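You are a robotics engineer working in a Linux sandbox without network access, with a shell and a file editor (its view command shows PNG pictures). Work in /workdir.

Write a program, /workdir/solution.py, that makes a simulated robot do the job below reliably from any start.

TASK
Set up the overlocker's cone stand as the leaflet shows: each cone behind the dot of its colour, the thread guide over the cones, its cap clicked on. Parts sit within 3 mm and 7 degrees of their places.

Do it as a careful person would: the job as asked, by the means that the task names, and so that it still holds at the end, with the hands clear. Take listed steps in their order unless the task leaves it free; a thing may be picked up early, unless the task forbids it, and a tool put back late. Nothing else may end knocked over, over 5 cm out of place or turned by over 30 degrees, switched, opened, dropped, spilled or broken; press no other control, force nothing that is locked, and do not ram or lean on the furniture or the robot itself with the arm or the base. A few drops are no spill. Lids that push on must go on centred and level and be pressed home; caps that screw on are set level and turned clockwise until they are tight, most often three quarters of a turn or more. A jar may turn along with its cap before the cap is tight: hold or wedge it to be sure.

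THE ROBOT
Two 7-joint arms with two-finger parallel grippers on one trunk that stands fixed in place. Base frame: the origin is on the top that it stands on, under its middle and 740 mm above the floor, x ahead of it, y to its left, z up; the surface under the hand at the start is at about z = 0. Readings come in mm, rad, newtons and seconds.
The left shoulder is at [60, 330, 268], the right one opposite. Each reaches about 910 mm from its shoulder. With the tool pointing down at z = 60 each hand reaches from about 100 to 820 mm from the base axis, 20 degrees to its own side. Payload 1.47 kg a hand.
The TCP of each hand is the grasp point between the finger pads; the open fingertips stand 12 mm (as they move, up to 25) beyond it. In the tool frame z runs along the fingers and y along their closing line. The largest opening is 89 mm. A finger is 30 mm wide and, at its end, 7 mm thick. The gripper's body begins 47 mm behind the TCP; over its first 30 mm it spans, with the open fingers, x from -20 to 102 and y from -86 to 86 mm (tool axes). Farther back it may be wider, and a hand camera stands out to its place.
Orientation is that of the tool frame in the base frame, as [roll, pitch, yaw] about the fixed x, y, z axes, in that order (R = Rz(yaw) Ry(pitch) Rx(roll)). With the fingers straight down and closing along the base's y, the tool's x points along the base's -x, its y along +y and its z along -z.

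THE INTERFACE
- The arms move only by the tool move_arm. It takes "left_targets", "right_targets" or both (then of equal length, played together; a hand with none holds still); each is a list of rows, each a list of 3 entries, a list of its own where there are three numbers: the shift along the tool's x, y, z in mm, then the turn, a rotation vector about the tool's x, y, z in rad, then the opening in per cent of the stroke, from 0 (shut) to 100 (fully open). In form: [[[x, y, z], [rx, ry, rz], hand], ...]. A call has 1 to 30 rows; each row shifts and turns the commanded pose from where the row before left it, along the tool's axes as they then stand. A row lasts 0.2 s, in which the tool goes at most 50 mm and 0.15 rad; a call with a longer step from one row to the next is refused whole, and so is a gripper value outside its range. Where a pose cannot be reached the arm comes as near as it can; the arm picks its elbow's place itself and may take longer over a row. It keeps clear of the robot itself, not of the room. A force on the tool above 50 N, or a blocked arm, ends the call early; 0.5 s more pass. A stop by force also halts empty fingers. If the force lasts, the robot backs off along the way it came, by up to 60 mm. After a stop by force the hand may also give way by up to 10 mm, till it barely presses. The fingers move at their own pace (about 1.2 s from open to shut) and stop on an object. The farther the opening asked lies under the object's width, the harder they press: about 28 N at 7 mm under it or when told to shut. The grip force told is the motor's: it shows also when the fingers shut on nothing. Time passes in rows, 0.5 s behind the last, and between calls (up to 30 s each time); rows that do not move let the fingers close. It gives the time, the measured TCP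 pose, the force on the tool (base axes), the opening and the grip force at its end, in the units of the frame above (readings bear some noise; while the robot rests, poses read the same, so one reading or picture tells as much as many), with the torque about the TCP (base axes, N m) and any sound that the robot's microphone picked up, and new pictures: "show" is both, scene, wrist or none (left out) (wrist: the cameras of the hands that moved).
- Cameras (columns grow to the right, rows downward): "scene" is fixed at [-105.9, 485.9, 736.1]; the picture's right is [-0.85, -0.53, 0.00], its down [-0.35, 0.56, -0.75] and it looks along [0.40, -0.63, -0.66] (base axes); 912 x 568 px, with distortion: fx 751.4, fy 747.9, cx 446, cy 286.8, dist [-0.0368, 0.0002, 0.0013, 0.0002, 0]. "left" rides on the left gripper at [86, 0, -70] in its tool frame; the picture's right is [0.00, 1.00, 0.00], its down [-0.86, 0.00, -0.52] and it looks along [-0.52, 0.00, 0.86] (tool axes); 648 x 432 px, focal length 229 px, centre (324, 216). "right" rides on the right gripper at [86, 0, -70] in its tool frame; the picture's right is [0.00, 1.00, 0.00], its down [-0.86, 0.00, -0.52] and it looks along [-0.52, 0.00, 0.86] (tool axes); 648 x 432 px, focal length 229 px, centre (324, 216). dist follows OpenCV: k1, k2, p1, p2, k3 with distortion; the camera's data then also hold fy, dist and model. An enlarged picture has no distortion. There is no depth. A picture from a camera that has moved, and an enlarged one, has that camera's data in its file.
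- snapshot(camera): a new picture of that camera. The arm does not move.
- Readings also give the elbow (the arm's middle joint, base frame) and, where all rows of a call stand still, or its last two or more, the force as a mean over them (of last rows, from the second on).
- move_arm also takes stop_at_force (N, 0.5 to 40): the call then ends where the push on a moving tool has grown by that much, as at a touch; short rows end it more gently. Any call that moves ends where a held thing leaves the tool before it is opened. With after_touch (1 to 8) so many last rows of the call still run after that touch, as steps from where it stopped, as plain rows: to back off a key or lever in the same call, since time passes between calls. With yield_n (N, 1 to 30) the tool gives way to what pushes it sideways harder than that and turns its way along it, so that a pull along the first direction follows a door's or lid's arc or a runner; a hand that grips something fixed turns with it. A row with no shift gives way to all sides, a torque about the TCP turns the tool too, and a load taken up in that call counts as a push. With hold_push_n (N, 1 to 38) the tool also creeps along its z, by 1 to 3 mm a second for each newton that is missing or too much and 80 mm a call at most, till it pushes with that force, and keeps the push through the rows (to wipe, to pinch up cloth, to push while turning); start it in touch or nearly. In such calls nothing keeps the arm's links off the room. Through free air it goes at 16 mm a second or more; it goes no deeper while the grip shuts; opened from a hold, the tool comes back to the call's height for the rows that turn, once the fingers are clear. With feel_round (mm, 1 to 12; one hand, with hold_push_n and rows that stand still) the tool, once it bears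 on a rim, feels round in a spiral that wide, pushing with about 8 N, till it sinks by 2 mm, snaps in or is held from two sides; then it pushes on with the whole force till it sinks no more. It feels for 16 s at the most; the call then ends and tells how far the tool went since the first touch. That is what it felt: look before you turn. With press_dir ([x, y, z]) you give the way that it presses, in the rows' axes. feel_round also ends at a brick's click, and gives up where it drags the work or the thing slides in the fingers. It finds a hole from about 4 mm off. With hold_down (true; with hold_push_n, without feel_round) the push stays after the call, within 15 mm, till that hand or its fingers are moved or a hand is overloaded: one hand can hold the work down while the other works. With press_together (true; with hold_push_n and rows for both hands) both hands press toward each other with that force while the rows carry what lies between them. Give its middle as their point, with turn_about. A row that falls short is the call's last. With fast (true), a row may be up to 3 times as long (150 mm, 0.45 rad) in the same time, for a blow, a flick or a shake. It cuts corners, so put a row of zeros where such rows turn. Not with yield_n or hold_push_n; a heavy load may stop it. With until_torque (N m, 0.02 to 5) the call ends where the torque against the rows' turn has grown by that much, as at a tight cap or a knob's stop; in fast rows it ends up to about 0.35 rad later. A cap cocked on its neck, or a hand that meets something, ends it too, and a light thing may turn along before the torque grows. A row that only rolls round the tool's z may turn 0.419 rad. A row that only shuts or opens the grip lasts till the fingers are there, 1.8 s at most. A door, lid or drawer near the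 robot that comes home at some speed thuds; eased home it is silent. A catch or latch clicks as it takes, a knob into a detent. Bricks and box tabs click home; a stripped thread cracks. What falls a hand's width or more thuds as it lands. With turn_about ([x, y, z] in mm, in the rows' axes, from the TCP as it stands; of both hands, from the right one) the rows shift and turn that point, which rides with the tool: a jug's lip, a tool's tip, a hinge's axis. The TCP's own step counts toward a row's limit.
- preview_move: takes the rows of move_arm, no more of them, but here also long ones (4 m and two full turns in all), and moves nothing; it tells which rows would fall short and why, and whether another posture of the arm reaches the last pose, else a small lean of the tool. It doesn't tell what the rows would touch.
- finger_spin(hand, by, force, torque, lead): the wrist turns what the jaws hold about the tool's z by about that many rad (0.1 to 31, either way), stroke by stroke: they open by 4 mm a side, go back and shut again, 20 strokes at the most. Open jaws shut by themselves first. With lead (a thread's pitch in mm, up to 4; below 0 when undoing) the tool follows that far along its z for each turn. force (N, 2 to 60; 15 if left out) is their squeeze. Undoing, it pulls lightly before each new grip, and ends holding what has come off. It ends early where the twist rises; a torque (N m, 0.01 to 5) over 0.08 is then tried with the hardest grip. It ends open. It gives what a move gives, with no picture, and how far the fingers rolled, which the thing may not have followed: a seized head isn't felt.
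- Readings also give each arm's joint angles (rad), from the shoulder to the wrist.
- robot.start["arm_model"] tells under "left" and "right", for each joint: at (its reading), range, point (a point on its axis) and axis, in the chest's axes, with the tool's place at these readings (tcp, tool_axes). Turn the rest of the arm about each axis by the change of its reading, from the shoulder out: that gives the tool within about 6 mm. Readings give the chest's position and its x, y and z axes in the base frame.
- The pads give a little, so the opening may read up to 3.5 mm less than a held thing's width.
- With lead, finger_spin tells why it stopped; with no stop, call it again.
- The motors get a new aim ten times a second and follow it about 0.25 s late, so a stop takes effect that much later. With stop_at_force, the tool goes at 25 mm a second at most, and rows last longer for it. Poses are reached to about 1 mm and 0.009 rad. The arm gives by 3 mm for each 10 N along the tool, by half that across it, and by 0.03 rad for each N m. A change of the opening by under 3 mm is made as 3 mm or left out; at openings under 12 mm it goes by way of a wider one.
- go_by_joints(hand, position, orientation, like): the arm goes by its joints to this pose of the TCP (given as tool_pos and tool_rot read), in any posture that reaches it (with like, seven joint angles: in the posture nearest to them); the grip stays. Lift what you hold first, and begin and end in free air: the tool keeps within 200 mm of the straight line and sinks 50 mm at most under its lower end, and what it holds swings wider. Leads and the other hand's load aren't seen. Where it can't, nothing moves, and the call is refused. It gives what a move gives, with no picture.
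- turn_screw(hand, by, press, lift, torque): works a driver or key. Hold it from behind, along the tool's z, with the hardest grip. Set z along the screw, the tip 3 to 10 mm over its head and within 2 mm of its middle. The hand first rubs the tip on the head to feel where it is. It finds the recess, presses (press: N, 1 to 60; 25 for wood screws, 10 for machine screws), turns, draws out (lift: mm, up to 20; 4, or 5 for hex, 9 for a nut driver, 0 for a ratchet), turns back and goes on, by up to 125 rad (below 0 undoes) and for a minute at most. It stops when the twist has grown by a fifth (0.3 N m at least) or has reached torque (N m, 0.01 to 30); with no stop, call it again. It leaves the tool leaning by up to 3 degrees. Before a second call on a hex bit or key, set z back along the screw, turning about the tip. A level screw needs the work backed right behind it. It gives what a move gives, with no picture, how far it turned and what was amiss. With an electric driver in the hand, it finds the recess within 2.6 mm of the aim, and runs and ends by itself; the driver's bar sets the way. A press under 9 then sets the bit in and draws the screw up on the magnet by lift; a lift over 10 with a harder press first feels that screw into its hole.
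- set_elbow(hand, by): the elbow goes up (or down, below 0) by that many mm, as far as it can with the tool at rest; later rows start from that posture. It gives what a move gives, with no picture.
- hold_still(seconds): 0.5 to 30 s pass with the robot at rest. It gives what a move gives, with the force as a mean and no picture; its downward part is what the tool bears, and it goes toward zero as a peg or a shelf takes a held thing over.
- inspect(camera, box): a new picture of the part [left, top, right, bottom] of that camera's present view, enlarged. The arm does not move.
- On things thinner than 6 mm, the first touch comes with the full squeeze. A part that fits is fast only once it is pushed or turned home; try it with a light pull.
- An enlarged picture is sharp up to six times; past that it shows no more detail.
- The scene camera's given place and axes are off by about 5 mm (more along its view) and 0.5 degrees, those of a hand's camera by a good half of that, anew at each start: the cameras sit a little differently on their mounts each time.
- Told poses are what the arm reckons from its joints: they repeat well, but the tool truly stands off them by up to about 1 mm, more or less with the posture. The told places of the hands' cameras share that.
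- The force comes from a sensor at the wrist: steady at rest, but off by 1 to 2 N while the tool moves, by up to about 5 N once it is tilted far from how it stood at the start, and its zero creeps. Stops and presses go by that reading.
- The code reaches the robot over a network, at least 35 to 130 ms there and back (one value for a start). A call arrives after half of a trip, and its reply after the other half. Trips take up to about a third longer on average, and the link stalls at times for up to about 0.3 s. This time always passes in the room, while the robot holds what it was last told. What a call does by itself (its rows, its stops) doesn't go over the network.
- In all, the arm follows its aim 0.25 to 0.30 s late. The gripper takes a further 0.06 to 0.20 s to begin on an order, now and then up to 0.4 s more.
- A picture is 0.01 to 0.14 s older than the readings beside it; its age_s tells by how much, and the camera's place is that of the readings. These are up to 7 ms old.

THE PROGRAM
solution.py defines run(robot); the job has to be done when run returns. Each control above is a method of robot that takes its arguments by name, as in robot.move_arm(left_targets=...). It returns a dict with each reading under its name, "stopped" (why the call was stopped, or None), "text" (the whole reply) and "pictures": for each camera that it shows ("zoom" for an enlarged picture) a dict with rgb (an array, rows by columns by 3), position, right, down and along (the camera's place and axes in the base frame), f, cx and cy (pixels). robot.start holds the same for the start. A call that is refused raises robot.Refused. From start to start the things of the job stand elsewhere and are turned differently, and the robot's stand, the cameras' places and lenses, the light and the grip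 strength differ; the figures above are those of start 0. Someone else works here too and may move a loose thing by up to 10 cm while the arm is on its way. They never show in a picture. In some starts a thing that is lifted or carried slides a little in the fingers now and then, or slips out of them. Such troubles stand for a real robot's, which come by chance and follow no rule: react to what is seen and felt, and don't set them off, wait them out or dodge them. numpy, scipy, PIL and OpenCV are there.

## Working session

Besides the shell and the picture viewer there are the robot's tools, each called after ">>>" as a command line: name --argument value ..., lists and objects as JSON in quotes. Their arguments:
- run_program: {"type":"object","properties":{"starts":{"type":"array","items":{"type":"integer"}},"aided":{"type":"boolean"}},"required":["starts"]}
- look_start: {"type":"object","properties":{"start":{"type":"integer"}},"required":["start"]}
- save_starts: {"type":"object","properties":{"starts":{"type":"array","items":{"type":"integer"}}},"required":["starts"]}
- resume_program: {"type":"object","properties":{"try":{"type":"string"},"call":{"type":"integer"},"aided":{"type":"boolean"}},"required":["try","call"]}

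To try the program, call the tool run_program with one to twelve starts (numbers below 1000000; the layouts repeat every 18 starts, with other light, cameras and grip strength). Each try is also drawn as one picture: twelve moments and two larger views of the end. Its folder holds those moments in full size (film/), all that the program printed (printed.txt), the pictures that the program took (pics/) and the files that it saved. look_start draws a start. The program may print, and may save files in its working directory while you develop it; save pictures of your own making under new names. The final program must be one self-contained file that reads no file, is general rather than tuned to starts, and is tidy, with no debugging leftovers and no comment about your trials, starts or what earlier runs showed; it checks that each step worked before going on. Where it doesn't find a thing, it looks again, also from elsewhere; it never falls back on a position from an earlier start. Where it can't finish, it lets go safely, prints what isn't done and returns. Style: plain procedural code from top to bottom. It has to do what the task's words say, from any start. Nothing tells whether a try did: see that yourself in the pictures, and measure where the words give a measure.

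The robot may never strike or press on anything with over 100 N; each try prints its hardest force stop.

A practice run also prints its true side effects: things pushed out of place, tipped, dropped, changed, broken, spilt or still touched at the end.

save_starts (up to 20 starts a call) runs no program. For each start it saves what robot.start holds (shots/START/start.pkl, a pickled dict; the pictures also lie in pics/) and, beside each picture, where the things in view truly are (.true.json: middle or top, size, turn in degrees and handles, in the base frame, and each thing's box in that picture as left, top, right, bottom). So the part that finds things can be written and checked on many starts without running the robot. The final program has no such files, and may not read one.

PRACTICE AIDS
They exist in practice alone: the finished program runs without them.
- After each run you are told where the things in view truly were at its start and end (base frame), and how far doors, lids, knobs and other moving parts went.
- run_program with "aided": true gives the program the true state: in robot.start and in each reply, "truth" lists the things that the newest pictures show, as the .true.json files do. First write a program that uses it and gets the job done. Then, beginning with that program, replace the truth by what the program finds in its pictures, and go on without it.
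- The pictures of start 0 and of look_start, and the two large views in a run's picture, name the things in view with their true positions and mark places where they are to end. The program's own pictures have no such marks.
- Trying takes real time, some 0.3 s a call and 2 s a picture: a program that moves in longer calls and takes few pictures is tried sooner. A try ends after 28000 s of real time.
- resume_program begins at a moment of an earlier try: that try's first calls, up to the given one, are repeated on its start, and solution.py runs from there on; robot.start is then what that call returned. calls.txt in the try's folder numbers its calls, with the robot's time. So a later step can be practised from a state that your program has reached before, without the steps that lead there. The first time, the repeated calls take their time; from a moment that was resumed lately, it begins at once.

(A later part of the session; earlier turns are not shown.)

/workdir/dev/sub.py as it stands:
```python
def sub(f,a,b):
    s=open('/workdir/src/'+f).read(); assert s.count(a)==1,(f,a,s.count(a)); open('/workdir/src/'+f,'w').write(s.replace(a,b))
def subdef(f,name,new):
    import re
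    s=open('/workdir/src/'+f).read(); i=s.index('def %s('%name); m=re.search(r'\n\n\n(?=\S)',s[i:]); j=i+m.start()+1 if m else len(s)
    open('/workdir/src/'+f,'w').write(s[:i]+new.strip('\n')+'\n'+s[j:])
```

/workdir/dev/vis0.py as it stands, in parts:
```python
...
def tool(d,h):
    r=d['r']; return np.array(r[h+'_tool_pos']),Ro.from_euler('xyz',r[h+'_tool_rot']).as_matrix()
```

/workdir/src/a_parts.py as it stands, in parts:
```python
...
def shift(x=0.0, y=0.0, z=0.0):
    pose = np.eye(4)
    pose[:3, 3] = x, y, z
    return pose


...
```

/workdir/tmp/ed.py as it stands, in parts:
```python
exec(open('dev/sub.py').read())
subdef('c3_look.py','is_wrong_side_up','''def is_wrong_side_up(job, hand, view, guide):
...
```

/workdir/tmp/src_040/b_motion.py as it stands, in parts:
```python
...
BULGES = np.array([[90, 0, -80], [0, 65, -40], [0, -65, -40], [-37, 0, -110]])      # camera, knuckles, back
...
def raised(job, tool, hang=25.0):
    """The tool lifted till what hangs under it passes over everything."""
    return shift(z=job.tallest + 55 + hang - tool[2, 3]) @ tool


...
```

```bash
cd /workdir && cat src/d_plan.py
```

```text
# ---------------------------------------------------------------- choosing how to take and place a part

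POST = np.vstack([disc(1, z) for z in range(0, 331, 30)])


def take_stock(job):
    """Gathers the points that the hands keep clear of."""
    job.skins = [(item, moved(item.pose, SKINS[item.kind])) for item in job.things + job.built if item.kind != 'mat']
    job.tallest = max([points[:, 2].max() for _, points in job.skins] + [150.0])


def obstacles(job, hand, pose, without):
    """The points of everything near a pose, and those of what the robot stands on."""
    points = np.vstack([points for item, points in job.skins if item is not without] + [job.clutter])
    sizes = {'left': 125, 'right': 125, 'trunk': 75, hand: 62}
    bases = np.vstack([POST * [size, size, 1] + [*FEET[name], 0] for name, size in sizes.items()])
    return [group[np.linalg.norm(group[:, :2] - pose[:2, 3], axis=1) < 300] for group in (points, bases)]


def hand_clearances(tool, opening, tip, points):
    """The gaps between the points and the hand's pieces, each taken with all that lies behind it."""
    half = opening / 2
    # lowest x, highest x, half width in y, front z
    pieces = np.array([[-15, 15, half + 8, tip], [-15, 15, half + 15, tip - 8], [-18, 18, half + 28, -15],
                       [-18, 18, half + 44, -35], [-22, 102, 50, -47], [-56, 102, 55, -77]]).T[:, :, None]
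    x, y, z = moved(inverse(tool), points).T
    outside = np.maximum([np.maximum(pieces[0] - x, x - pieces[1]), np.abs(y) - pieces[2], z - pieces[3]], 0)
    return np.linalg.norm(outside, axis=0).min(axis=1, initial=100)


def grips(kind, pose, askew):
    """Poses of the tool in a part's frame. The hand is in line with the part, or else askew."""
    handling, upright, upended = HANDLING[kind], lean(pose) < 0.9, lean(pose) > 2.3
    pinch = DOWN @ shift(z=-fingertips(handling.width))
    over = shift(z=handling.height) @ turn(x=np.pi)
    frames = [(over if upended else np.eye(4)) @ turn(z=yaw) for yaw in [0] + [np.pi] * (handling.sides == 1)]
    # The fingertips reach past the part's axis, but their corners stay off the ground both while it
    # lies and while it stands. A cap that has rolled up to the mat is taken from above the mat's edge.
    if not askew:
        options = [(0, 0)] if upright else []
    elif upright:
        options = [(pitch, 9) for pitch in (0.3, 0.55, 0.8) if kind in STANDS_ALONE]
    elif kind == 'guide':
        options = [(0, 0)] + [(pitch, 9) for pitch in (0.3, 0.55, 0.78, 1.02, 1.12)]
    else:
        options = [(pitch, min(9, handling.girth / 2 - 1.2 - 15 * abs(np.cos(pitch))))
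                   for pitch in (0.55, 0.8, 1.05, 1.3, 1.57, 1.85, 2.1)]
        options += {'cap': [(1.57, 1.8)], 'felt': [(1.05, 0)]}.get(kind, [])
    for pitch, beyond in options:
        height = max(0.5, handling.tips - 2 * pitch if upright else handling.waist) + 15 * np.sin(pitch)
        for sign, frame in product((1, -1) if pitch else (0,), frames):
            yield frame @ shift(-sign * beyond, 0, height) @ turn(y=sign * pitch) @ pinch
    # Where the guide lies clear of the ground, the fingers reach down past its block for a surer hold.
    if kind == 'guide' and upright and not askew:
        yield from (frame @ shift(z=4 - REST) @ pinch for frame in frames)
    # What is hemmed in can also be lifted out: the guide by its bar, a stubby part by its upturned foot or its two ends.
    if askew and kind == 'guide':
        for y, yaw in product((-95, -35, 35, 95), (np.pi / 2, -np.pi / 2)):
            yield frames[0] @ shift(-SOCKET, y, 1.5 + 4 * upended) @ turn(z=yaw) @ pinch
    elif askew and upended and kind in ('holder', 'cap'):
        yield shift(z=13) @ turn(x=np.pi) @ pinch
    elif askew and not upright and kind in ('holder', 'cap'):
        for beyond in (7, -0.15 * handling.girth):
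            yield shift(0, beyond, handling.height / 2) @ turn(x=np.pi / 2) @ pinch


def hang_of(grip):
    return max(25.0, np.linalg.norm(grip[:3, 3]))


def is_off_the_ground(job, tool, opening, tip):
    corners = moved(tool, np.vstack([oblong(30, 14, tip), oblong(30, opening + 15, tip - 0.5),
                                     oblong(143, 100, -45, 32.5), oblong(162, 110, -80, 23)]))
    return (corners[:, 2] > ground(job, corners, 2.5) - 0.5).all()


def stances(job, hand, kind, pose, grip, without=None, near=None):
    """The best way in each of the arm's two postures to hold a part that is at this pose.

    With `near`, only ways in which the tool is turned about like that pose count.
    """
    handling = HANDLING[kind]
    points, bases = obstacles(job, hand, pose, without)
    # What a part rests on, or an upright one sits round, stays between the fingers.
    x, y, z = moved(inverse(pose), points).T
    off_axis = np.hypot(x, y) - handling.width / 2
    between = off_axis < 6 + 3 * (kind == 'guide') if lean(pose) < 0.1 else (off_axis < 1) & (z < 5) & (lean(pose) < 0.9)
    around_it = np.vstack([points[~between], bases])
    tall = points[points[:, 2] > 60]
    tip = fingertips(handling.width)
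    # A round part that lies is taken with the closing line about level.
    first = np.arctan2(pose[2, 1], pose[2, 0]) if not handling.sides and abs(pose[2, 2]) < 0.8 else 0
    best = {}
    for spin in first + np.linspace(0, 2 * np.pi, handling.sides or 36, endpoint=False):
        tool = pose @ turn(z=spin) @ grip
        if tool[2, 2] > -0.4 or abs(tool[2, 1]) > 0.55 or near is not None and np.abs(tool - near)[:3, :3].max() > 0.45:
            continue
        arms = [(flipped, arm, high) for flipped in (False, True) if (arm := posture(hand, tool, flipped))
                and (high := posture(hand, raised(job, tool, hang_of(grip)), flipped))]
        way_down = [shift(z=z) @ tool for z in (0, 30, 60, 100, 150)[:1 if tool[2, 2] < -0.98 else 5]]
        for opening in (handling.wide, handling.narrow) if arms else ():
            gaps = np.min([hand_clearances(above, opening, tip, around_it) for above in way_down], axis=0)
            if gaps.min() > (4 if opening == handling.wide else 1) and is_off_the_ground(job, tool, opening, tip):
                break
        else:
            continue
        for flipped, arm, high in arms:
            joints = arm.wrist - np.outer([0, 70, 140], arm.forearm)
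            room = np.r_[gaps, np.linalg.norm(tall[:, None] - joints, axis=2).min(initial=arm.wrist[2]) - 55]
            roll = arm.angles[6]
            cost = (np.sum(12 / room) + 6 * (opening == handling.narrow) + flipped * (1 + 7 * (radius(hand, tool) > 280))
                    + (max(0, 270 - radius(OTHER[hand], tool)) / 20) ** 2
                    + (max(0, high.span - 560) / 20) ** 2 + (max(0, 200 - arm.span) / 12) ** 2
                    + (3 * max(0, abs(roll) - 2.2)) ** 2 + 0.2 * abs(roll - job.now[hand + '_joint angles'][6])
                    + 20 * (np.pi - lean(tool)) ** 2 + 40 * abs(tool[2, 1]) * (lean(pose) > 0.9))
            cost += 40 * sum((hand, flipped) == arm_barred and apart(tool, barred) < 25
                             and np.abs(tool - barred)[:3, :3].max() < 0.4 for arm_barred, barred in job.barred)
            has_room = room.min() > 1 and max(tool[0, 3], arm.wrist[0] - 50) < job.wall - 140
            if has_room and (flipped not in best or cost < best[flipped].cost):
                best[flipped] = SimpleNamespace(cost=cost, tool=tool, spin=spin, flipped=flipped, opening=opening)
    return best


def stands_up(kind, grip):
    """Whether a part can be stood on the mat in this grip."""
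    return kind in STANDS_ALONE and grip[2, 2] < -0.45


def clear_places(job, plan, rests, seat):
    """Poses that have room for a part, the handiest first: in its wooden stand, or on the mat in one of these rests."""
    kind, others = plan.item.kind, [(item, points) for item, points in job.skins if item is not plan.item]
    length, width, top = CORNERS['mat'].max(axis=0) - [38, 38, 0]
    spots = moved(job.mat.pose, [[x, y, top] for x in np.linspace(-length, length, 7) for y in np.linspace(-width, width, 25)])
    taken = KDTree(np.vstack([points[:, :2] for _, points in others]))
    detour = sum(np.linalg.norm(spots[:, :2] - pose[:2, 3], axis=1) for pose in (plan.item.pose, seat))
    spots = spots[np.argsort(detour / 20 - np.minimum(taken.query(spots[:, :2])[0], 70))]
    poses = [home for home in homes(job, kind)
             if kind in TOPS and job.tries < 5 and all(apart(home, item.pose) > 10 for item in job.things)]
    for pose in [shift(*spot) @ rest for spot in [*spots[:12], *spots[12::1 if kind == 'guide' else 3]] for rest in rests]:
        points = moved(pose, SKINS[kind][::3])
        if taken.query(points[:, :2])[0].min() > 12 and np.ptp(ground(job, points)) < 1:
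            poses.append(pose)
    for pose in poses:
        if put := stances(job, plan.hand, kind, pose, plan.grip, plan.item).get(plan.take.flipped):
            yield pose, put


def stays_upended(kind, grip):
    """Whether a part in this grip can only be put down again upside down."""
    return grip[2, 2] > (0.7 if kind == 'guide' else 0.98)


def rests_in(kind, grip):
    """The ways in which a part can be let go on the mat in this grip.

    It is a little tipped where the camera would touch down. A guide that was upside down is
    swung over till it falls on its right side.
    """
    if stands_up(kind, grip):
        rests = [resting(kind, 0 if kind == 'cone' or grip[2, 0] > -0.65 else 0.3)]
    elif stays_upended(kind, grip):
        rests = [resting(kind, np.pi)]
    elif kind == 'guide':
        rests = [shift(z=15) @ resting(kind, -1)]
    else:
        rests = [resting(kind, tip) for tip in RESTS[kind] if 1 < tip < 2 and kind != 'felt']
    return [turn(z=yaw) @ rest for rest in rests
            for yaw in np.arange(8 if kind == 'guide' or abs(rest[2, 2]) < 0.99 else 1) * np.pi / 4]


def fallen(kind, pose):
    """Where a part that is let go in this pose comes to rest."""
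    if kind == 'guide' and 0.9 < lean(pose) < 1.1:
        bar = moved(pose, MIDDLES[kind])
        return shift(*bar[:2], CORNERS['mat'][:, 2].max()) @ turn(z=heading(pose)) @ shift(SOCKET + 5)
    return pose


def stopover(job, plan, seat):
    """A clear place on the mat to set a part down, from where it can go on; None if there is none."""
    kind, skins, options = plan.item.kind, job.skins, []
    job.skins = [(item, points) for item, points in skins if item is not plan.item]
    for pose, put in clear_places(job, plan, rests_in(kind, plan.grip), seat):
        onward = plan_part(job, [thing(kind, fallen(kind, pose), score=1)], seat, plan.stops - 1)
        if onward:
            options.append((put.cost + onward.cost, pose))
        if len(options) * plan.stops ** 2 >= 4:
            break
    job.skins = skins
    return min(options, key=lambda option: option[0], default=(0, None))[1]


def ways(job, items, seat, askew):
    """All ways to take one of these like things, each with the stance at the seat if it gets there."""
    plans, puts = [], {}
    either_way = [(item, end_for_end(item)) for item in items if item.kind in ('pin', 'felt') and lean(item.pose) > 0.9]
    for item, pose in [(item, item.pose) for item in items] + either_way:
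        kind = item.kind
        for hand, grip in product(SHOULDERS, grips(kind, pose, askew)):
            for take in stances(job, hand, kind, pose, grip, item).values():
                key = hand, grip.tobytes()
                if key not in puts and not (askew and kind in STANDS_ALONE):
                    puts[key] = stances(job, hand, kind, seat @ shift(z=HANDLING[kind].short), grip, item)
                put = puts.get(key, {}).get(take.flipped)
                stops = 0 if put else 1 + (kind not in COMES_IN and not stands_up(kind, grip)) + stays_upended(kind, grip)
                cost = (take.cost + (put.cost if put else 70 * stops) + 6 * (job.at_work != {hand})
                        + 5 * (take.flipped != is_flipped(job, hand)) + 200 * max(0, DOUBTFUL - item.score)
                        + 8 * (kind == 'guide' and grip[2, 3] > 20))
                plans.append(SimpleNamespace(cost=cost, item=item, pose=pose, hand=hand, grip=grip, take=take, put=put,
                                             stops=stops))
    return plans


def plan_part(job, items, seat, stops=3):
    """The cheapest plan to bring one of these like things to the seat with at most so many stops, or None.

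    The wrist cannot turn over with a load. A thing that cannot be taken in a way that reaches the
    seat gets a plan with no `put` but a `stop`: a better place, where it is set down first.
    """
    plans = ways(job, items, seat, False)
    if not any(plan.cost < 60 for plan in plans) and (stops or items and items[0].kind not in STANDS_ALONE):
        plans += ways(job, items, seat, True)
    for plan in sorted((plan for plan in plans if plan.cost < 260), key=lambda plan: plan.cost):
        plan.stop = stopover(job, plan, seat) if 0 < plan.stops <= stops else None
        if plan.put or plan.stop is not None:
            return plan
    return None


def plan_clearing(job, items):
    """A plan to set aside a loose part that keeps the hands from these things; None if that would not help."""
    def gap(other):
        return min((np.linalg.norm(middle(item) - middle(other)) for item in items), default=np.inf)

    things = job.things
    near = sorted((other for other in things if other.kind in STANDS_ALONE and 0 < gap(other) < 150), key=gap)
    job.things = [other for other in things if all(other is not neighbour for neighbour in near)]
    take_stock(job)
    helps = near and plan_part(job, items, job.seat)
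    job.things = things
    take_stock(job)
    for other in near if helps else ():
        for plan in sorted(ways(job, [other], other.pose, False), key=lambda plan: plan.cost):
            for pose, _ in clear_places(job, plan, [np.eye(4)], other.pose):
                if gap(thing(other.kind, pose)) > 160:
                    plan.put, plan.stop = None, pose
                    return plan
    return None


def plan_drag(job, item):
    """How a corner of the shut fingertips in a hemmed-in felt's hole can draw it to where it can be taken, or None."""
    points, _ = obstacles(job, 'left', item.pose, item)
    under = (np.linalg.norm(points[:, :2] - middle(item)[:2], axis=1) < 25) & (points[:, 2] < middle(item)[2] + 6)
    higher = KDTree(points[points[:, 2] > points[under, 2].max(initial=item.pose[2, 3]) + 3, :2])
    pokes = [shift(z=HANDLING['felt'].height) @ turn(0.35 * side, pitch) @ DOWN
             @ shift(15 * np.sign(pitch), 6 * side, -fingertips(0)) for pitch in (0.35, -0.35, 0.55) for side in (1, -1)]
    starts = [(hand, stance) for hand in SHOULDERS for poke in pokes
              for stance in stances(job, hand, 'fingertips', item.pose, poke, item).values()]
    for way in np.vstack([disc(size, 0)[::5] for size in (30, 45, 65)]):
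        path = middle(item) + np.outer([0.3, 0.6, 1], way)
        options = [SimpleNamespace(cost=stance.cost, hand=hand, take=stance, way=way) for hand, stance in starts
                   if hand_clearances(shift(*way) @ stance.tool, 0, fingertips(0), points).min() > 3]
        goal = thing('felt', shift(*way) @ item.pose, score=1)
        if options and higher.query(path[:, :2])[0].min() > 26 and plan_part(job, [goal], job.seat):
            return min(options, key=lambda option: option.cost)
    return None


def plan_shove(job, item):
    """How the shut fingertips can push a fallen part into the open, or None. A felt on its edge is pushed over."""
    points, _ = obstacles(job, 'left', item.pose, item)
    own, others, is_felt = moved(item.pose, SKINS[item.kind]), KDTree(points), item.kind == 'felt'
    centre, options = middle(item), []
    for way in np.outer([1, -1], unit(item.pose[:3, 2] * [1, 1, 0])) if is_felt else disc(1, 0)[::2]:
        if (room_at(job, centre + 60 * way) < 20 or room_at(job, own[np.argmax(own @ way)] + 55 * way) < 0
                or ground(job, centre[None] + 30 * way) > own[:, 2].min() + 3):
            continue
        room = np.mean([min(30, others.query(own + size * way)[0].min()) for size in (10, 20, 30, 45)])
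        behind = np.max((centre - own[np.abs(np.cross(own - centre, way)[:, 2]) < 16]) @ way) + 19
        start = shift(*centre - behind * way + [0, 0, 22 if is_felt else 11])
        for hand, pitch in product(SHOULDERS, (0, 0.3, -0.3)):
            for stance in stances(job, hand, 'fingertips', start, turn(y=pitch) @ DOWN @ shift(z=-fingertips(0)), item).values():
                if all(hand_clearances(shift(*size * way) @ stance.tool, 0, fingertips(0), points).min() > 3
                       for size in (18, 36, 55)):
                    options.append(SimpleNamespace(cost=stance.cost - 3 * room, hand=hand, take=stance, way=55 * way))
    return min(options, key=lambda option: option.cost, default=None)
```

```bash
cd /workdir && cat src/e_job.py
```

```text
# ---------------------------------------------------------------- taking and placing a part

def is_holding(job, hand, kind):
    narrowest = max(2.5, HANDLING[kind].width - 9)
    return job.now[hand + '_gripper_force'] > 1.5 and narrowest < job.now[hand + '_grip_width'] < HANDLING[kind].widest


def let_go(job, hand, opening):
    job.held, job.tries = None, 0
    set_fingers(job, hand, opening)


def take(job, plan):
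    """Looks at the part again and again on the way to it, and lifts it, unless the looks call for another plan."""
    hand, handling = plan.hand, HANDLING[plan.item.kind]
    job.trying, plan.item.pose = ((hand, plan.take.flipped), plan.take.tool), plan.pose
    travel(job, hand, raised(job, plan.take.tool), plan.take.flipped)
    job.opening[hand] = handling.wide
    if not look_again(job, plan):
        return
    item = plan.item
    if not in_reach(job, hand, plan.take.tool):
        job.barred.append(job.trying)
        return
    standoff = fingertips(handling.width) - moved(inverse(plan.grip), CORNERS[item.kind])[:, 2].min()
    caution = {'step': 5, 'touch': 6} if lean(item.pose) > 0.3 else {}
    # From close by, a cap that lies can look like one that stands; from high above it does not.
    for height in (200, 50) if item.kind == 'cap' and plan.put else (50,):
        if line(job, hand, shift(z=standoff + height) @ plan.take.tool, **caution):
            raise Mishap('the hand met something on the way down')
        if not measure_loose(job, hand, item):
            raise Mishap('it is not where it was seen')
        fresh = stances(job, hand, item.kind, item.pose, plan.grip, item, plan.take.tool).get(plan.take.flipped)
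        if not fresh or fresh.cost > plan.take.cost + 15:
            job.barred.append(job.trying)
            rise(job, hand)
            return
    plan.take, tool = fresh, fresh.tool
    line(job, hand, tool @ shift(z=-standoff - 12))
    if fresh.opening != handling.wide:
        set_fingers(job, hand, fresh.opening)
    # The fingers feel for the ground beside a thing that lies on it.
    lying = 0.9 < lean(item.pose) < 2.3
    line(job, hand, shift(z=-2 * lying) @ tool, step=3 if lying else 5, touch=4 if lying else 6)
    if tool_pose(job, hand)[2, 3] > tool[2, 3] + 3:
        raise Mishap('the fingers met something on the way down')
    set_fingers(job, hand, handling.squeeze if plan.put else max(0, handling.squeeze - 3))
    job.now = job.robot.hold_still(seconds=1.2)
    if not is_holding(job, hand, item.kind):
        raise Mishap('the fingers did not close on it as they should')
    forget(job, item)
    if is_at_home(job, item):
        job.refuted.append(item)
    job.held = plan
    if line(job, hand, shift(z=28) @ job.aim[hand], step=5, touch=12):
        job.held = None
        raise Mishap('it does not come free')
    rise(job, hand, hang_of(plan.grip))


def drag_out(job, item):
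    """Draws or pushes a part that leaves the fingers no room into the open. Returns False if there is no way to."""
    forget(job, item)
    take_stock(job)
    plan = plan_drag(job, item) if item.kind == 'felt' and lean(item.pose) < 1.2 else plan_shove(job, item)
    job.things.append(item)
    if plan is None:
        return False
    hand, tool = plan.hand, plan.take.tool
    job.trying, job.opening[hand] = ((hand, plan.take.flipped), tool), 40
    travel(job, hand, raised(job, tool), plan.take.flipped)
    line(job, hand, shift(z=100) @ tool)
    seen = middle(item)
    if measure_loose(job, hand, item) and np.linalg.norm(middle(item) - seen) < 16:
        tool = shift(*middle(item) - seen) @ tool
        set_fingers(job, hand, 0)
        line(job, hand, shift(z=15) @ tool)
        line(job, hand, shift(z=-10) @ tool, step=2, touch=3)
        line(job, hand, shift(*plan.way) @ job.aim[hand], step=3, touch=12)
        item.pose = shift(*plan.way) @ item.pose
        line(job, hand, shift(z=90) @ job.aim[hand])
        set_fingers(job, hand, 40)
        measure_loose(job, hand, item)
    job.barred.append(job.trying)
    rise(job, hand)
    return True


def carry(job, plan, pose):
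    """Brings the held part over a pose. Returns the stance there."""
    take_stock(job)
    put = stances(job, plan.hand, plan.item.kind, pose, plan.grip).get(plan.take.flipped)
    if put is None:
        raise Mishap('the hand has no room there')
    job.trying = (plan.hand, put.flipped), put.tool
    travel(job, plan.hand, raised(job, put.tool, hang_of(plan.grip)), put.flipped)
    return put


def set_down(job, plan, pose):
    """Lowers the held part till it rests at this pose, and lets it go."""
    hand, kind = plan.hand, plan.item.kind
    put = carry(job, plan, pose)
    pose = pose @ turn(z=put.spin)
    line(job, hand, shift(z=50) @ pose @ plan.grip)
    measure_grip(job, plan)
    if is_at_home(job, thing(kind, pose)) and kind != 'guide':
        if not ease_in(job, hand, kind, pose, plan.grip):
            raise Mishap('it does not go into its stand')
    else:
        line(job, hand, shift(z=35) @ pose @ plan.grip)
        line(job, hand, shift(z=-3) @ pose @ plan.grip, step=3, touch=3)
    let_go(job, hand, put.opening)
    job.things.append(thing(kind, fallen(kind, pose), plan.item.colour, DOUBTFUL))
    take_stock(job)
    rise(job, hand)


def put_back(job, plan):
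    """Sets the held part down where it came from, or else on a clear piece of the mat."""
    kind, pose = plan.item.kind, plan.item.pose
    rise(job, plan.hand, hang_of(plan.grip))
    take_stock(job)
    if job.tries > 3 or plan.take.flipped not in stances(job, plan.hand, kind, pose, plan.grip):
        rests = rests_in(kind, plan.grip) + [np.eye(4)]
        pose = next(clear_places(job, plan, rests, job.aim[plan.hand]), [pose])[0]
    set_down(job, plan, pose)


def ease_in(job, hand, kind, seat, grip):
    """Lowers the held part into its seat by feel. Returns whether it went all the way."""
    handling = HANDLING[kind]
    mouth, bottom = handling.depth, handling.short

    def height():
        return (inverse(seat) @ tool_pose(job, hand) @ inverse(grip))[2, 3]

    def lower(to, step):
        way = seat[:3, 2] * (to - (inverse(seat) @ job.aim[hand] @ inverse(grip))[2, 3])
        return line(job, hand, shift(*way) @ job.aim[hand], step, touch=5)

    # A hole in the plate is found by sliding. What stands on the plate would give way, and is felt for in separate touches.
    is_firm = kind in ('pin', 'thick mast')
    for aside in [(0, 0, 0)] if is_firm else [(0, 0, 0), *disc(2.2, 0)[[20, 0, 13, 33, 27, 7]]]:
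        line(job, hand, shift(*aside) @ seat @ shift(z=mouth + 7) @ grip)
        if lower(mouth - 12, 1.5) and height() > mouth - 8:
            press(job, hand, seat, 9, **{'feel_round': 4} if is_firm else {'yield_n': 2})
        if height() < max(mouth - 7, 0.64 * mouth) or 'snap' in job.heard:
            break
        line(job, hand, shift(z=14) @ job.aim[hand])
    else:
        return False
    for _ in range(4):
        if height() < bottom + 10 or not lower(bottom + 6, 5):
            if not lower(bottom if bottom else -6, 2):
                return True
        if height() < bottom + 3:
            return True
        press(job, hand, seat, 10, seconds=0.8, yield_n=2)
    return height() < bottom + 3


def click_on(job, hand, seat):
    """Presses the held cap till it snaps. Returns whether it did."""
    for force in (16, 26):
        if 'snap' not in job.heard:
            press(job, hand, seat, force, seconds=1.6)
    return 'snap' in job.heard


def true_up(job, plan, slot, spin):
    """Centres a held cone, which has play on its holder, now that it shows right beside the plate."""
    for _ in range(2):
        measure_grip(job, plan)
        measure_seat(job, plan, slot)
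        goal = job.seat @ spin @ plan.grip
        if apart(goal, tool_pose(job, plan.hand)) < 0.9:
            return
        line(job, plan.hand, shift(z=5) @ goal, step=3, touch=6)
        line(job, plan.hand, shift(z=-4) @ goal, step=1.5, touch=4)


def count_in(job, placed, slot):
    forget(job, placed)
    job.built.append(placed)
    job.fitted[placed.kind, slot] = placed
    if placed.kind == 'cone' or all((placed.kind, other) in job.fitted for other in range(len(SLOTS))):
        for item in like_things(job):
            forget(job, item)
    take_stock(job)


def put_in(job, plan, slot):
    """Carries the held part to its seat, fits it, lets go, and looks whether it sits there."""
    hand, kind = plan.hand, plan.item.kind
    handling = HANDLING[kind]
    put = carry(job, plan, job.seat @ shift(z=handling.short))
    spin = turn(z=put.spin)
    # The guide's arm would hide the mast from the camera, so that look is from one side.
    aside = 35 if kind == 'guide' else 0
    job.heard = ''
    for attempt in range(2):
        for gap in handling.gaps:
            line(job, hand, job.seat @ spin @ shift(0, aside, handling.depth + gap) @ plan.grip)
            measure_grip(job, plan, attempt + job.tries > 0)
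            measure_seat(job, plan, slot)
        if aside or plan.grip[2, 2] > -0.98:
            line(job, hand, job.seat @ spin @ shift(z=handling.depth + 25) @ plan.grip)
        is_in = ease_in(job, hand, kind, job.seat @ spin, plan.grip)
        if kind == 'cap':
            is_in = 'snap' in job.heard or is_in and click_on(job, hand, job.seat)
        if is_in:
            break
        line(job, hand, shift(z=handling.depth + 15) @ job.aim[hand])
    else:
        raise Mishap('it does not go into its seat')
    if kind == 'cone':
        true_up(job, plan, slot, spin)
    let_go(job, hand, put.opening)
    placed = thing(kind, job.seat, plan.item.colour)
    top = job.seat[2, 3] + max(handling.height, handling.depth)
    line(job, hand, shift(z=top + 65 - job.aim[hand][2, 3]) @ job.aim[hand])
    if not sits(job, hand, placed, slot) and kind != 'cap':
        raise Mishap('it does not sit in its place')
    count_in(job, placed, slot)
    rise(job, hand)


def recover(job):
    """Gets the hands clear after a mishap.

    A part that is still held is kept for another try or two and then put back; one that got away
    is looked for.
    """
    plan = job.held
    kind = plan.item.kind if plan else job.wanted[0]
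    job.aim = {hand: tool_pose(job, hand) for hand in SHOULDERS}
    if plan and not is_holding(job, plan.hand, kind):
        job.held = job.trying = None
    if job.trying:
        job.barred.append(job.trying)
        job.trying = None
    if job.held:
        job.tries += 1
        rise(job, plan.hand, hang_of(plan.grip))
        if job.tries >= 3:
            put_back(job, plan)
        return
    for hand in job.at_work:
        let_go(job, hand, max(job.opening[hand], HANDLING[kind].narrow))
        rise(job, hand)
    look_around(job, min(job.at_work))


def is_threaded(job, item):
    """Whether a felt has fallen onto a pin; the pin would come up with it."""
    return item.kind == 'felt' and any(apart(pin.pose, item.pose) < 8 for pin in job.built if pin.kind == 'pin')


def advance(job, slot):
    """Takes the wanted part one stage nearer to its seat. Returns False if there is no way to."""
    items = like_things(job)
    for item in items:
        is_there = np.linalg.norm(item.pose[:3, 3] - job.seat[:3, 3]) < (12 if item.kind == 'guide' else 4)
        if is_there and lean(item.pose) < 0.15 and item.score > 0.48 and item.kind != 'cap':
            count_in(job, item, slot)
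            return True
    if not job.held:
        take_stock(job)
        items = [item for item in items if not is_threaded(job, item)]
        in_the_way = [item for item in items if apart(shift(*middle(item)), job.seat) < 60]
        urgent = [item for item in items if (lean(item.pose) > 0.9 or item.pose[2, 3] > 25) and not is_doubtful(job, item)]
        plan = plan_part(job, in_the_way or urgent, job.seat) or plan_part(job, in_the_way or items, job.seat)
        if plan is None and any(drag_out(job, item) for item in in_the_way or items if item.kind == 'felt'):
            return True
        stuck = [item for item in in_the_way or items if not is_doubtful(job, item)]
        plan = plan or plan_clearing(job, stuck)
        if plan is None:
            return any(drag_out(job, item) for item in stuck if lean(item.pose) > 0.9)
        take(job, plan)
    if job.held and job.held.put:
        put_in(job, job.held, slot)
    elif job.held:
        set_down(job, job.held, job.held.stop)
    return True


def fit_part(job, kind, slot):
    """Gets one part into its place, trying afresh after each mishap. Returns whether it is there."""
    job.wanted = kind, job.dots[slot] if kind == 'cone' else None
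    job.seat, job.barred, job.trying = seat_of(job, kind, slot), [], None
    surveys, troubled = 0, False
    for _ in range(30):
        try:
            if troubled:
                recover(job)
            troubled = False
            if not advance(job, slot):
                surveys += 1
                if surveys > 4:
                    break
                for item in like_things(job):
                    forget(job, item)
                    job.refuted.append(item)
                job.refuted = job.refuted * (surveys != 3)
                survey(job, surveys)
        except Exception as mishap:
            print(f'{kind} {slot + 1}: {mishap}')
            troubled = True
        if (kind, slot) in job.fitted:
            return True
    return False


def stand_clear(job):
    """Puts back what is still held and takes the hands out of the way."""
    for _ in range(3):
        try:
            job.aim = {hand: tool_pose(job, hand) for hand in SHOULDERS}
            if job.held:
                job.tries += 2
                put_back(job, job.held)
            for hand in job.at_work:
                set_fingers(job, hand, max(job.opening[hand], 30))
                rise(job, hand)
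                park(job, hand)
            return
        except Exception as mishap:
            print(f'standing clear: {mishap}')


# Each row is filled from the end that is farther from where its parts lie, so that nothing is carried over it.
STEPS = ([(kind, slot) for kind, order in (('pin', 1), ('felt', -1), ('holder', -1), ('cone', 1)) for slot in range(4)[::order]]
         + [(kind, 0) for kind in ('thick mast', 'thin mast', 'guide', 'cap')])


def run(robot):
    job = SimpleNamespace(robot=robot, now=robot.start, heard='', at_work=set(SHOULDERS), held=None, tries=0,
                          things=[], built=[], fitted={}, refuted=[], clutter=np.zeros((0, 3)), tallest=180.0,
                          wanted=None, seat=None, wall=np.inf, lenses={}, whites={}, opening={hand: STROKE for hand in SHOULDERS},
                          mounts={hand: np.eye(4) for hand in SHOULDERS})
    job.aim = {hand: tool_pose(job, hand) for hand in SHOULDERS}
    to_do = list(STEPS)
    try:
        get_bearings(job)
        while to_do and fit_part(job, *to_do[0]):
            to_do.pop(0)
    except Exception as mishap:
        print(mishap)
    stand_clear(job)
    if to_do:
        print('Not done:', ', '.join(f'{kind} {slot + 1}' for kind, slot in to_do))
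    else:
        print('The cone stand is set up.')
```

```bash
cd /workdir && cat src/b_motion.py
```

```text
# ---------------------------------------------------------------- moving the arms

SHOULDERS = {'left': np.array([60.0, 330.0, 268.0]), 'right': np.array([60.0, -330.0, 268.0])}
FEET = {'left': (60.0, 330.0), 'right': (60.0, -330.0), 'trunk': (0.0, 0.0)}
COLUMNS = [thing('column', shift(*foot)) for foot in FEET.values()]
OUTWARD = {'left': 1, 'right': -1}
OTHER = {'left': 'right', 'right': 'left'}
UPPER_ARM, FOREARM, WRIST_OFFSET, HAND_LENGTH = 297.7, 351.2, 76.0, 247.0
STROKE = 89.2
BULGES = np.array([[90, 0, -80], [0, 65, -40], [0, -65, -40], [-37, 0, -110]])      # camera, knuckles, back
DOWN = turn(y=np.pi)                        # fingers straight down, closing along the base's y


def fingertips(opening):
    """How far the fingertips stand beyond the TCP."""
    return np.sqrt(55 ** 2 - (opening / 2 - 8.2) ** 2) - 30


def bearing(hand, pose):
    return np.arctan2(pose[1, 3] - SHOULDERS[hand][1], pose[0, 3] - SHOULDERS[hand][0])


def radius(hand, pose):
    return np.linalg.norm(pose[:2, 3] - SHOULDERS[hand][:2])


def around(hand, angle, distance, z, twist):
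    """A downward tool pose given about the arm's own axis; twist 0 has the camera on the inside."""
    return shift(*SHOULDERS[hand][:2], z) @ turn(z=angle) @ shift(distance) @ turn(z=twist) @ DOWN


def posture(hand, tool, flipped):
    """The arm with its elbow up at this tool pose, or None if it is too near a limit there.

    With the wrist flipped over, the hand gets close to the arm's own base but less far out.
    """
    if np.linalg.norm(moved(tool, BULGES)[:, :2] - FEET[hand], axis=1).min() < 97:
        return None
    axis = tool[:3, 2]
    back = tool[:3, 3] - HAND_LENGTH * axis - SHOULDERS[hand]
    forearm = unit(back * [1, 1, 0])
    for _ in range(5):
        wrist = back + (1 if flipped else -1) * WRIST_OFFSET * unit(forearm - forearm @ axis * axis)
        span = np.linalg.norm(wrist)
        if not 172 < span < 632:
            return None
        q1 = np.arctan2(wrist[1], wrist[0])
        q2 = (np.arctan2(np.hypot(*wrist[:2]), wrist[2]) - 0.1773
              - np.arccos((UPPER_ARM ** 2 + span ** 2 - FOREARM ** 2) / (2 * UPPER_ARM * span)))
        q4 = np.arccos((span ** 2 - UPPER_ARM ** 2 - FOREARM ** 2) / (2 * UPPER_ARM * FOREARM)) + 0.4
        frame = (turn(z=q1) @ turn(y=q2 + q4))[:3, :3]
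        forearm = frame[:, 2]
    rest = frame.T @ tool[:3, :3] * [-1, -1, 1]
    mirror = -OUTWARD[hand]
    q5 = mirror * np.arctan2(rest[1, 2], rest[0, 2])
    q6 = np.arccos(np.clip(rest[2, 2], -1, 1))
    q7 = mirror * np.arctan2(rest[2, 1], -rest[2, 0])
    if flipped:
        if not -1.2 < q5 < 0.25 or q6 > 1.6:
            return None
        q5, q6, q7 = min(q5 + np.pi, 2.85), -q6, wrapped(q7 + np.pi)
    if abs(q7) > (2.75 if flipped else 2.85) or abs(q5) > 2.85 or not 0.15 < abs(q6) < 2.6 or abs(q1) > 2.6:
        return None
    return SimpleNamespace(angles=[mirror * q1, q2, 0, q4, q5, q6, q7], span=span,
                           wrist=wrist + SHOULDERS[hand], forearm=forearm)


def tool_pose(job, hand):
    pose = shift(*job.now[hand + '_tool_pos'])
    pose[:3, :3] = Rotation.from_euler('xyz', job.now[hand + '_tool_rot']).as_matrix()
    return pose


def command(job, hand, control, /, **arguments):
    """Runs one control that moves an arm, and returns why it stopped early ('' if it did not)."""
    job.now = control(**arguments)
    stopped = job.now['stopped'] or ''
    job.heard += ' ' + str(job.now.get('heard', ''))
    job.aim[hand] = tool_pose(job, hand)
    if 'left the tool' in stopped and job.held:
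        raise Mishap('it slipped out of the fingers')
    if 'out of reach' in job.now['text']:
        raise Mishap(f'the {hand} arm fell short')
    return stopped


def rows_to(job, hand, goal, step):
    """Equal rows that lead straight from the commanded pose to the goal."""
    start = job.aim[hand]
    way = start[:3, :3].T @ (goal[:3, 3] - start[:3, 3])
    spin = Rotation.from_matrix(start[:3, :3].T @ goal[:3, :3]).as_rotvec()
    count = 1 + int(max(np.linalg.norm(way) / step, np.linalg.norm(spin) / 0.14))
    return [[(turn(*spin * i / count)[:3, :3].T @ way / count).tolist(), (spin / count).tolist(),
             min(100.0, job.opening[hand] / STROKE * 100)] for i in range(count)]


def line(job, hand, goal, step=None, touch=None):
    """Moves straight to the goal, briskly only upward. With `touch` (N) it ends at a contact, and then returns True."""
    start = job.aim[hand]
    rows = rows_to(job, hand, goal, step or (45 if goal[2, 3] > start[2, 3] + 10 else 20))
    guard = {'stop_at_force': touch} if touch else {}
    for first in range(0, len(rows), 30):
        stopped = command(job, hand, job.robot.move_arm, **{hand + '_targets': rows[first:first + 30]}, **guard)
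        if stopped and not touch:
            raise Mishap('the hand met something on its way')
        if stopped:
            if "row's line" in stopped:
                way = unit(goal[:3, 3] - start[:3, 3])
                reached = start[:3, 3] + way * ((job.aim[hand][:3, 3] - start[:3, 3]) @ way)
                job.aim[hand] = shift(*reached - goal[:3, 3]) @ goal
            return True
    if np.linalg.norm(job.aim[hand][:3, 3] - goal[:3, 3]) < 2.5:
        job.aim[hand] = goal
    return False


def in_reach(job, hand, goal):
    rows = rows_to(job, hand, goal, 45)
    return 'every row is in reach' in job.robot.preview_move(**{hand + '_targets': rows})['text']


def set_fingers(job, hand, opening):
    aim = job.aim[hand]
    job.opening[hand] = opening
    for _ in range(2):
        stopped = command(job, hand, job.robot.move_arm, **{hand + '_targets': rows_to(job, hand, job.aim[hand], 1)})
        if 'left the tool' not in stopped:
            break
    job.aim[hand] = aim


def press(job, hand, seat, force, seconds=1.2, **options):
    """Pushes down along a seat's axis."""
    rows = rows_to(job, hand, job.aim[hand], 1) * round(seconds / 0.2)
    way = -seat[:3, 2] @ job.aim[hand][:3, :3]
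    if way[2] < 0.98:
        options['press_dir'] = way.tolist()
    command(job, hand, job.robot.move_arm, **{hand + '_targets': rows}, hold_push_n=force, **options)


def arc(hand, start, goal, flipped, count):
    """Poses on the way round the arm's own axis, with the wrist rolling through its free range."""
    ends = []
    for pose in (start, goal):
        twist = heading(pose) - bearing(hand, pose)
        place = [bearing(hand, pose), radius(hand, pose), pose[2, 3], wrapped(twist) if flipped else twist % (2 * np.pi)]
        slant = inverse(around(hand, *place)) @ pose
        ends.append(np.r_[place, Rotation.from_matrix(slant[:3, :3]).as_rotvec()])
    return [around(hand, *place[:4]) @ turn(*place[4:]) for place in np.linspace(*ends, count + 1)[1:]]


def by_joints(job, hand, goal, flipped):
    """Goes to a pose by the joints, which also puts the elbow back up. Returns False if it cannot."""
    arm = posture(hand, goal, flipped)
    if arm is None:
        return False
    try:
        stopped = command(job, hand, job.robot.go_by_joints, hand=hand, position=goal[:3, 3].tolist(),
                          orientation=Rotation.from_matrix(goal[:3, :3]).as_euler('xyz').tolist(),
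                          like=[float(angle) for angle in arm.angles])
    except job.robot.Refused:
        return False
    if stopped:
        raise Mishap('the arm met something on its way')
    job.aim[hand] = goal
    return True


def leaning(hand, pose):
    """The pose leant sideways, which takes a flipped wrist off its limit."""
    angle = bearing(hand, pose)
    place = shift(*pose[:3, 3])
    return place @ turn(*0.2 * OUTWARD[hand] * np.array([np.cos(angle), np.sin(angle), 0])) @ inverse(place) @ pose


def swing(job, hand, goal, flipped):
    """Goes to a pose through free air: by the joints, or else in short legs, some of them by rows."""
    legs = 1 + int(abs(bearing(hand, goal) - bearing(hand, job.aim[hand])) / 1.4)
    if all(by_joints(job, hand, pose, flipped) for pose in arc(hand, job.aim[hand], goal, flipped, legs)):
        return
    way = arc(hand, job.aim[hand], goal, flipped, 3)
    if flipped and is_flipped(job, hand):
        way = [leaning(hand, pose) for pose in [job.aim[hand]] + way] + [goal]
    for pose in way:
        if not by_joints(job, hand, pose, flipped):
            if flipped == is_flipped(job, hand) and in_reach(job, hand, pose):
                line(job, hand, pose)
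            elif pose is way[-1]:
                raise Mishap(f'the {hand} arm cannot go there')


def is_flipped(job, hand):
    return job.now[hand + '_joint angles'][5] < 0


def raised(job, tool, hang=25.0):
    """The tool lifted till what hangs under it passes over everything."""
    return shift(z=job.tallest + 55 + hang - tool[2, 3]) @ tool


def rise(job, hand, hang=25.0):
    """Lifts the hand straight up, or aslant where the arm cannot."""
    high = raised(job, job.aim[hand], hang)
    if high[2, 3] > job.aim[hand][2, 3] + 5:
        outward = unit(high[:2, 3] - FEET[hand])
        goals = (shift(*size * outward) @ high for size in (0, 25, -25, 80, -80))
        line(job, hand, next((goal for goal in goals if in_reach(job, hand, goal)), high))


def sideways(job, hand):
    """The nearer of the two twists that suit the wrist both ways round."""
    twist = wrapped(heading(job.aim[hand]) - bearing(hand, job.aim[hand]))
    return np.pi / 2 if twist > 0 else -np.pi / 2


def park(job, hand):
    swing(job, hand, around(hand, 1.3 * OUTWARD[hand], 450, 330, sideways(job, hand)), is_flipped(job, hand))


def travel(job, hand, goal, flipped):
    """Brings a raised hand to another raised pose, after the other arm has made way."""
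    for other in job.at_work - {hand}:
        park(job, other)
    job.at_work = {hand}
    if flipped != is_flipped(job, hand):
        open_air = around(hand, np.clip(bearing(hand, goal), -0.7, 0.7), 330, 370, sideways(job, hand))
        swing(job, hand, open_air, not flipped)
        swing(job, hand, open_air, flipped)
    swing(job, hand, goal, flipped)
```

```bash
cd /workdir && export OMP_NUM_THREADS=1 OPENBLAS_NUM_THREADS=1 && python3 - <<'EOF'
exec(open('dev/sub.py').read())
subdef('b_motion.py','raised','''def raised(job, tool, hang=25.0):
    """The tool lifted till what hangs under it, or a low side of the hand, passes over everything."""
    hang = max(hang, 20 - (BULGES @ tool[2, :3]).min())
    return shift(z=job.tallest + 55 + hang - tool[2, 3]) @ tool
''')
EOF
grep -n -A6 "^def raised" src/b_motion.py; cat src/z_dev.py src/z_rec.py; ./build.sh dev; diff -r src tmp/src_040 | grep -c '^[<>]'
```

```text
196:def raised(job, tool, hang=25.0):
197-    """The tool lifted till what hangs under it, or a low side of the hand, passes over everything."""
198-    hang = max(hang, 20 - (BULGES @ tool[2, :3]).min())
199-    return shift(z=job.tallest + 55 + hang - tool[2, 3]) @ tool
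200-
201-
202-def rise(job, hand, hang=25.0):


# ---- dev wrapper
import builtins,traceback,time
_log=open('log.txt','w')
np.set_printoptions(precision=1,suppress=True,linewidth=200)
import sys
def print(*a):
    builtins.print(*a,file=_log,flush=True); e=sys.exc_info()[1]
    if e is not None and not isinstance(e,Mishap) and 'Refused' not in type(e).__name__: builtins.print('BUG',traceback.format_exc()[-700:],file=_log,flush=True)
class _Limit(BaseException): pass
_KNOWN=('time','text','pictures','truth','arm_model','stopped','head pan, tilt')
class _Spy:
    def __init__(s,r): s.r=r; s.n=0; s.start=r.start; s.Refused=r.Refused
    def __getattr__(s,name):
        def f(**k):
            s.n+=1; h=k.get('hand') or k.get('camera') or ('left' if 'left_targets' in k else 'right')
            try: r=getattr(s.r,name)(**k)
            except s.r.Refused as e: _REP.append(None); print('#%d REFUSED'%s.n,name,str(e)[:200],np.array(k.get('position',0))); raise
            _REP.append(_pack(r))
            if name=='preview_move':
                if 'every row' not in r['text']: print('#%d preview'%s.n,r['text'][:250])
            elif name not in('snapshot','inspect','hold_still'):
                ex={a:b for a,b in r.items() if not a.startswith(('left_','right_','chest','right joints','left joints','stopped in')) and a not in _KNOWN}
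                opt={a:b for a,b in k.items() if a in('stop_at_force','hold_push_n','feel_round','yield_n')}
                print('   #%d %.0fs %s %s'%(s.n,r['time'],h[0],'J' if name=='go_by_joints' else 'm'),np.array(r[h+'_tool_pos']),'F',np.array(r[h+'_contact_force']),'w',r[h+'_grip_width'],r[h+'_gripper_force'],list(opt.values()) or '',np.array(r[h+'_joint angles']) if name=='go_by_joints' else '',(r['stopped'] or '')[:90].replace('the force on the tool changed by as much as was asked','touch'),ex or '')
            return r
        return f
_run,_take,_fit,_carry=run,take,fit_part,carry
def take(job,plan):
    print(' take',_d(plan.item),plan.hand,'cost %.0f'%plan.cost,'flip',plan.take.flipped,'put' if plan.put else 'stop %s L%.1f'%(plan.stop[:3,3],lean(plan.stop)),'toollean %.2f pitch %.2f'%(np.pi-lean(plan.take.tool),np.arctan2(-plan.grip[0,2],-plan.grip[2,2])),'ENDS'*int(abs(plan.grip[2,1])>.9))
    return _take(job,plan)
_DROPS=set(); _GD=[0]; _drag=drag_out
def drag_out(job,item): print(' DRAG',_d(item)); r=_drag(job,item); print(' dragged',r); return r
def carry(job,plan,pose):
    key=(plan.item.kind,sum(k==plan.item.kind for k,_ in job.fitted))
    for mode in ('way','seat'):
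      if key+(mode,) in _DROPS and plan.put:
        _DROPS.discard(key+(mode,)); hand=plan.hand; goal=raised(job,plan.put.tool,hang_of(plan.grip))
        if mode=='way':
            k=_RNG.integers(-1,4) if key[0]!='guide' else -1
            try:
                if k>=0: swing(job,hand,arc(hand,job.aim[hand],goal,plan.take.flipped,5)[k],plan.take.flipped)
            except Mishap: pass
            d=unit((goal[:3,3]-job.aim[hand][:3,3])*[1,1,0])*_RNG.uniform(20,90)*(k>=0)+[*_RNG.normal(0,4,2),5]; st=45
            if key[0]=='guide':
                _GD[0]+=1
                if _GD[0]<2: _DROPS.add(key+(mode,))
                job.held=None; job.opening[hand]=_RNG.uniform(21.3,22.2); v=_RNG.normal(0,3,3)*[1,1,0]+[0,0,1]
                try: job.now=job.robot.move_arm(**{hand+'_targets':[[v.tolist(),[0,0,0],job.opening[hand]/STROKE*100]]*4})
                except Exception as e: print(e)
                job.aim[hand]=tool_pose(job,hand); d=[0,0,5]
        else:
            _carry(job,plan,pose); line(job,hand,shift(*_RNG.normal(0,9,2),-15)@job.aim[hand]); d=[*_RNG.normal(0,2,2),0]; st=.7
        job.held=None; job.opening[hand]=HANDLING[key[0]].wide
        try: line(job,hand,shift(*d)@job.aim[hand]@turn(0,*_RNG.normal(0,.05,2)),step=st)
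        except Mishap: pass
        job.held=plan; print('INJECTED DROP',key,mode,job.aim[hand][:3,3]); raise Mishap('it slipped out of the fingers')
    return _carry(job,plan,pose)
_adv=advance; _TP=[0]; LIMIT=450
def advance(job,slot):
    if job.now['time']-_TP[0]>LIMIT: raise _Limit('DEV TIME LIMIT')
    return _adv(job,slot)
def fit_part(job,kind,slot):
    _TP[0]=job.now['time']
    print('==',kind,slot,'real %.0f cpu %.0f'%(time.time()-_T0,time.process_time()))
    if not INJECT: return _fit(job,kind,slot)
    need={'cone':'holder','holder':'felt','cap':'guide'}.get(kind,RESTS_ON[kind])
    if need!='plate' and (need,slot) not in job.fitted: print('SKIPPED',kind,slot); return True
    try: ok=_fit(job,kind,slot)
    except _Limit: ok=False; print('CRASH',traceback.format_exc()[-400:])
    if not ok: print('FAILED',kind,slot); stand_clear(job); job.held=None
    return True
def run(robot):
    global _RNG
    _RNG=np.random.default_rng(int(robot.start['pictures']['left']['rgb'].sum()))
    if INJECT: _DROPS.update(INJECT(_RNG))
    try: _run(_Spy(robot))
    except _Limit: print('CRASH limit')
INJECT=None


# ---- dev recording
import pickle,time,copy
_REP=[]; _N=[0]; _T0=time.time()
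def _pack(r):
    r=dict(r)
    if r.get('pictures'): r['pictures']={k:dict(p,rgb=cv2.imencode('.png',p['rgb'],[cv2.IMWRITE_PNG_COMPRESSION,1])[1]) for k,p in r['pictures'].items()}
    return r
def _state(job):
    s=SimpleNamespace(**{k:v for k,v in vars(job).items() if k not in('robot','skins','lenses','now')})
    s.now={k:v for k,v in job.now.items() if k!='pictures'}
    s.lenses={h:SimpleNamespace(f=v.f,centre=v.centre,on_tool=v.on_tool,rgb=np.zeros((432,648,0))) for h,v in job.lenses.items()}
    return s
def _d(it): return '%s%s(%.0f,%.0f,%.0f)%s s%.2f'%(it.kind,'/'+it.colour[0] if it.colour else '',*middle(it),' L%.2f'%lean(it.pose) if lean(it.pose)>.06 else '',it.score)
def _rv(T): return (Rotation.from_matrix(T[:3,:3]).as_rotvec()*100).round(1)
def _recorded(name):
    f=globals()[name]
    def g(job,*a):
        _N[0]+=1; n=_N[0]; before=pickle.dumps((_state(job),a)); _REP.clear(); old=list(job.things); t0=time.process_time()
        g0=a[0].grip if name=='measure_grip' else None; s0=job.seat; p0=a[1].pose if name in('measure_loose','sits') else None
        out=None
        try: out=f(job,*a); return out
        finally:
            pickle.dump(dict(name=name,before=before,replies=list(_REP),start=_pack(job.robot.start) if name=='get_bearings' else None),open('v%03d_%s.pkl'%(n,name),'wb'))
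            if name=='measure_grip': d=inverse(g0)@a[0].grip; m='d %s r %s s%.2f'%(d[:3,3],_rv(d),_S[0])
            elif name=='measure_seat': d=inverse(s0)@seat_of(job,a[0].item.kind,a[1]); m='d %s r %s s%s'%(d[:3,3],_rv(d),['%.2f'%s for s in _S[::-1][:2]])
            elif p0 is not None: d=inverse(p0)@a[1].pose; m='%s d %s r %s %s'%(_d(a[1]),d[:3,3],_rv(d),out)
            else: m=' '.join(['-'+_d(i) for i in old if not any(i is j for j in job.things)]+['+'+_d(i) for i in job.things if not any(i is j for j in old)])
            if name in('measure_loose','sits','measure_grip','look_around','survey'):
                T=[t for r in _REP if r for t in (r.get('truth') or [])]; w=job.wanted
                T={tuple(t['centre']):t for t in T if _NAME[w[0]] in t['name'] and (not w[1] or w[1] in t['name'])}
                it=a[1] if p0 is not None else thing(w[0],tool_pose(job,a[0].hand)@inverse(a[0].grip)) if name=='measure_grip' else None
                if it and T:
                    c=moved(it.pose,(CORNERS[it.kind].min(axis=0)+CORNERS[it.kind].max(axis=0))/2); t=min(T.values(),key=lambda t:np.linalg.norm(c-t['centre']))
                    m+=' ERR %s tilt %.0f/%s'%(c-t['centre'],np.degrees(lean(it.pose)),t['tilt'])
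                    if name=='sits': m+=' TRUE %s'%(list(map(int,t['centre'])),)
                elif T: m+=' TRUE '+' '.join('%s/%s'%(tuple(map(int,k)),t['tilt']) for k,t in T.items() if not any(b.kind==w[0] and np.linalg.norm(middle(b)[:2]-k[:2])<8 for b in job.built))
            if name=='get_bearings': m+=' BUILT '+' '.join(_d(i) for i in job.built)+' %s %s'%(getattr(job,'dots',''),{h:M[:3,3] for h,M in job.mounts.items()})
            print('  v%03d %s [%.0fs] %s'%(n,name,time.process_time()-t0,m)); _S.clear()
    globals()[name]=g
_NAME={'pin':'spool pin','felt':'felt','holder':'holder','cone':'overlock cone','thick mast':'thick','thin mast':'thin','guide':'guide','cap':'cap'}
_S=[]; _fit0=fit
def fit(*a,**k):
    s=_fit0(*a,**k); _S.append(s); return s
for _n in 'get_bearings survey look_around look_again measure_loose measure_grip measure_seat sits'.split(): _recorded(_n)
2149 ../solution.py
36
```

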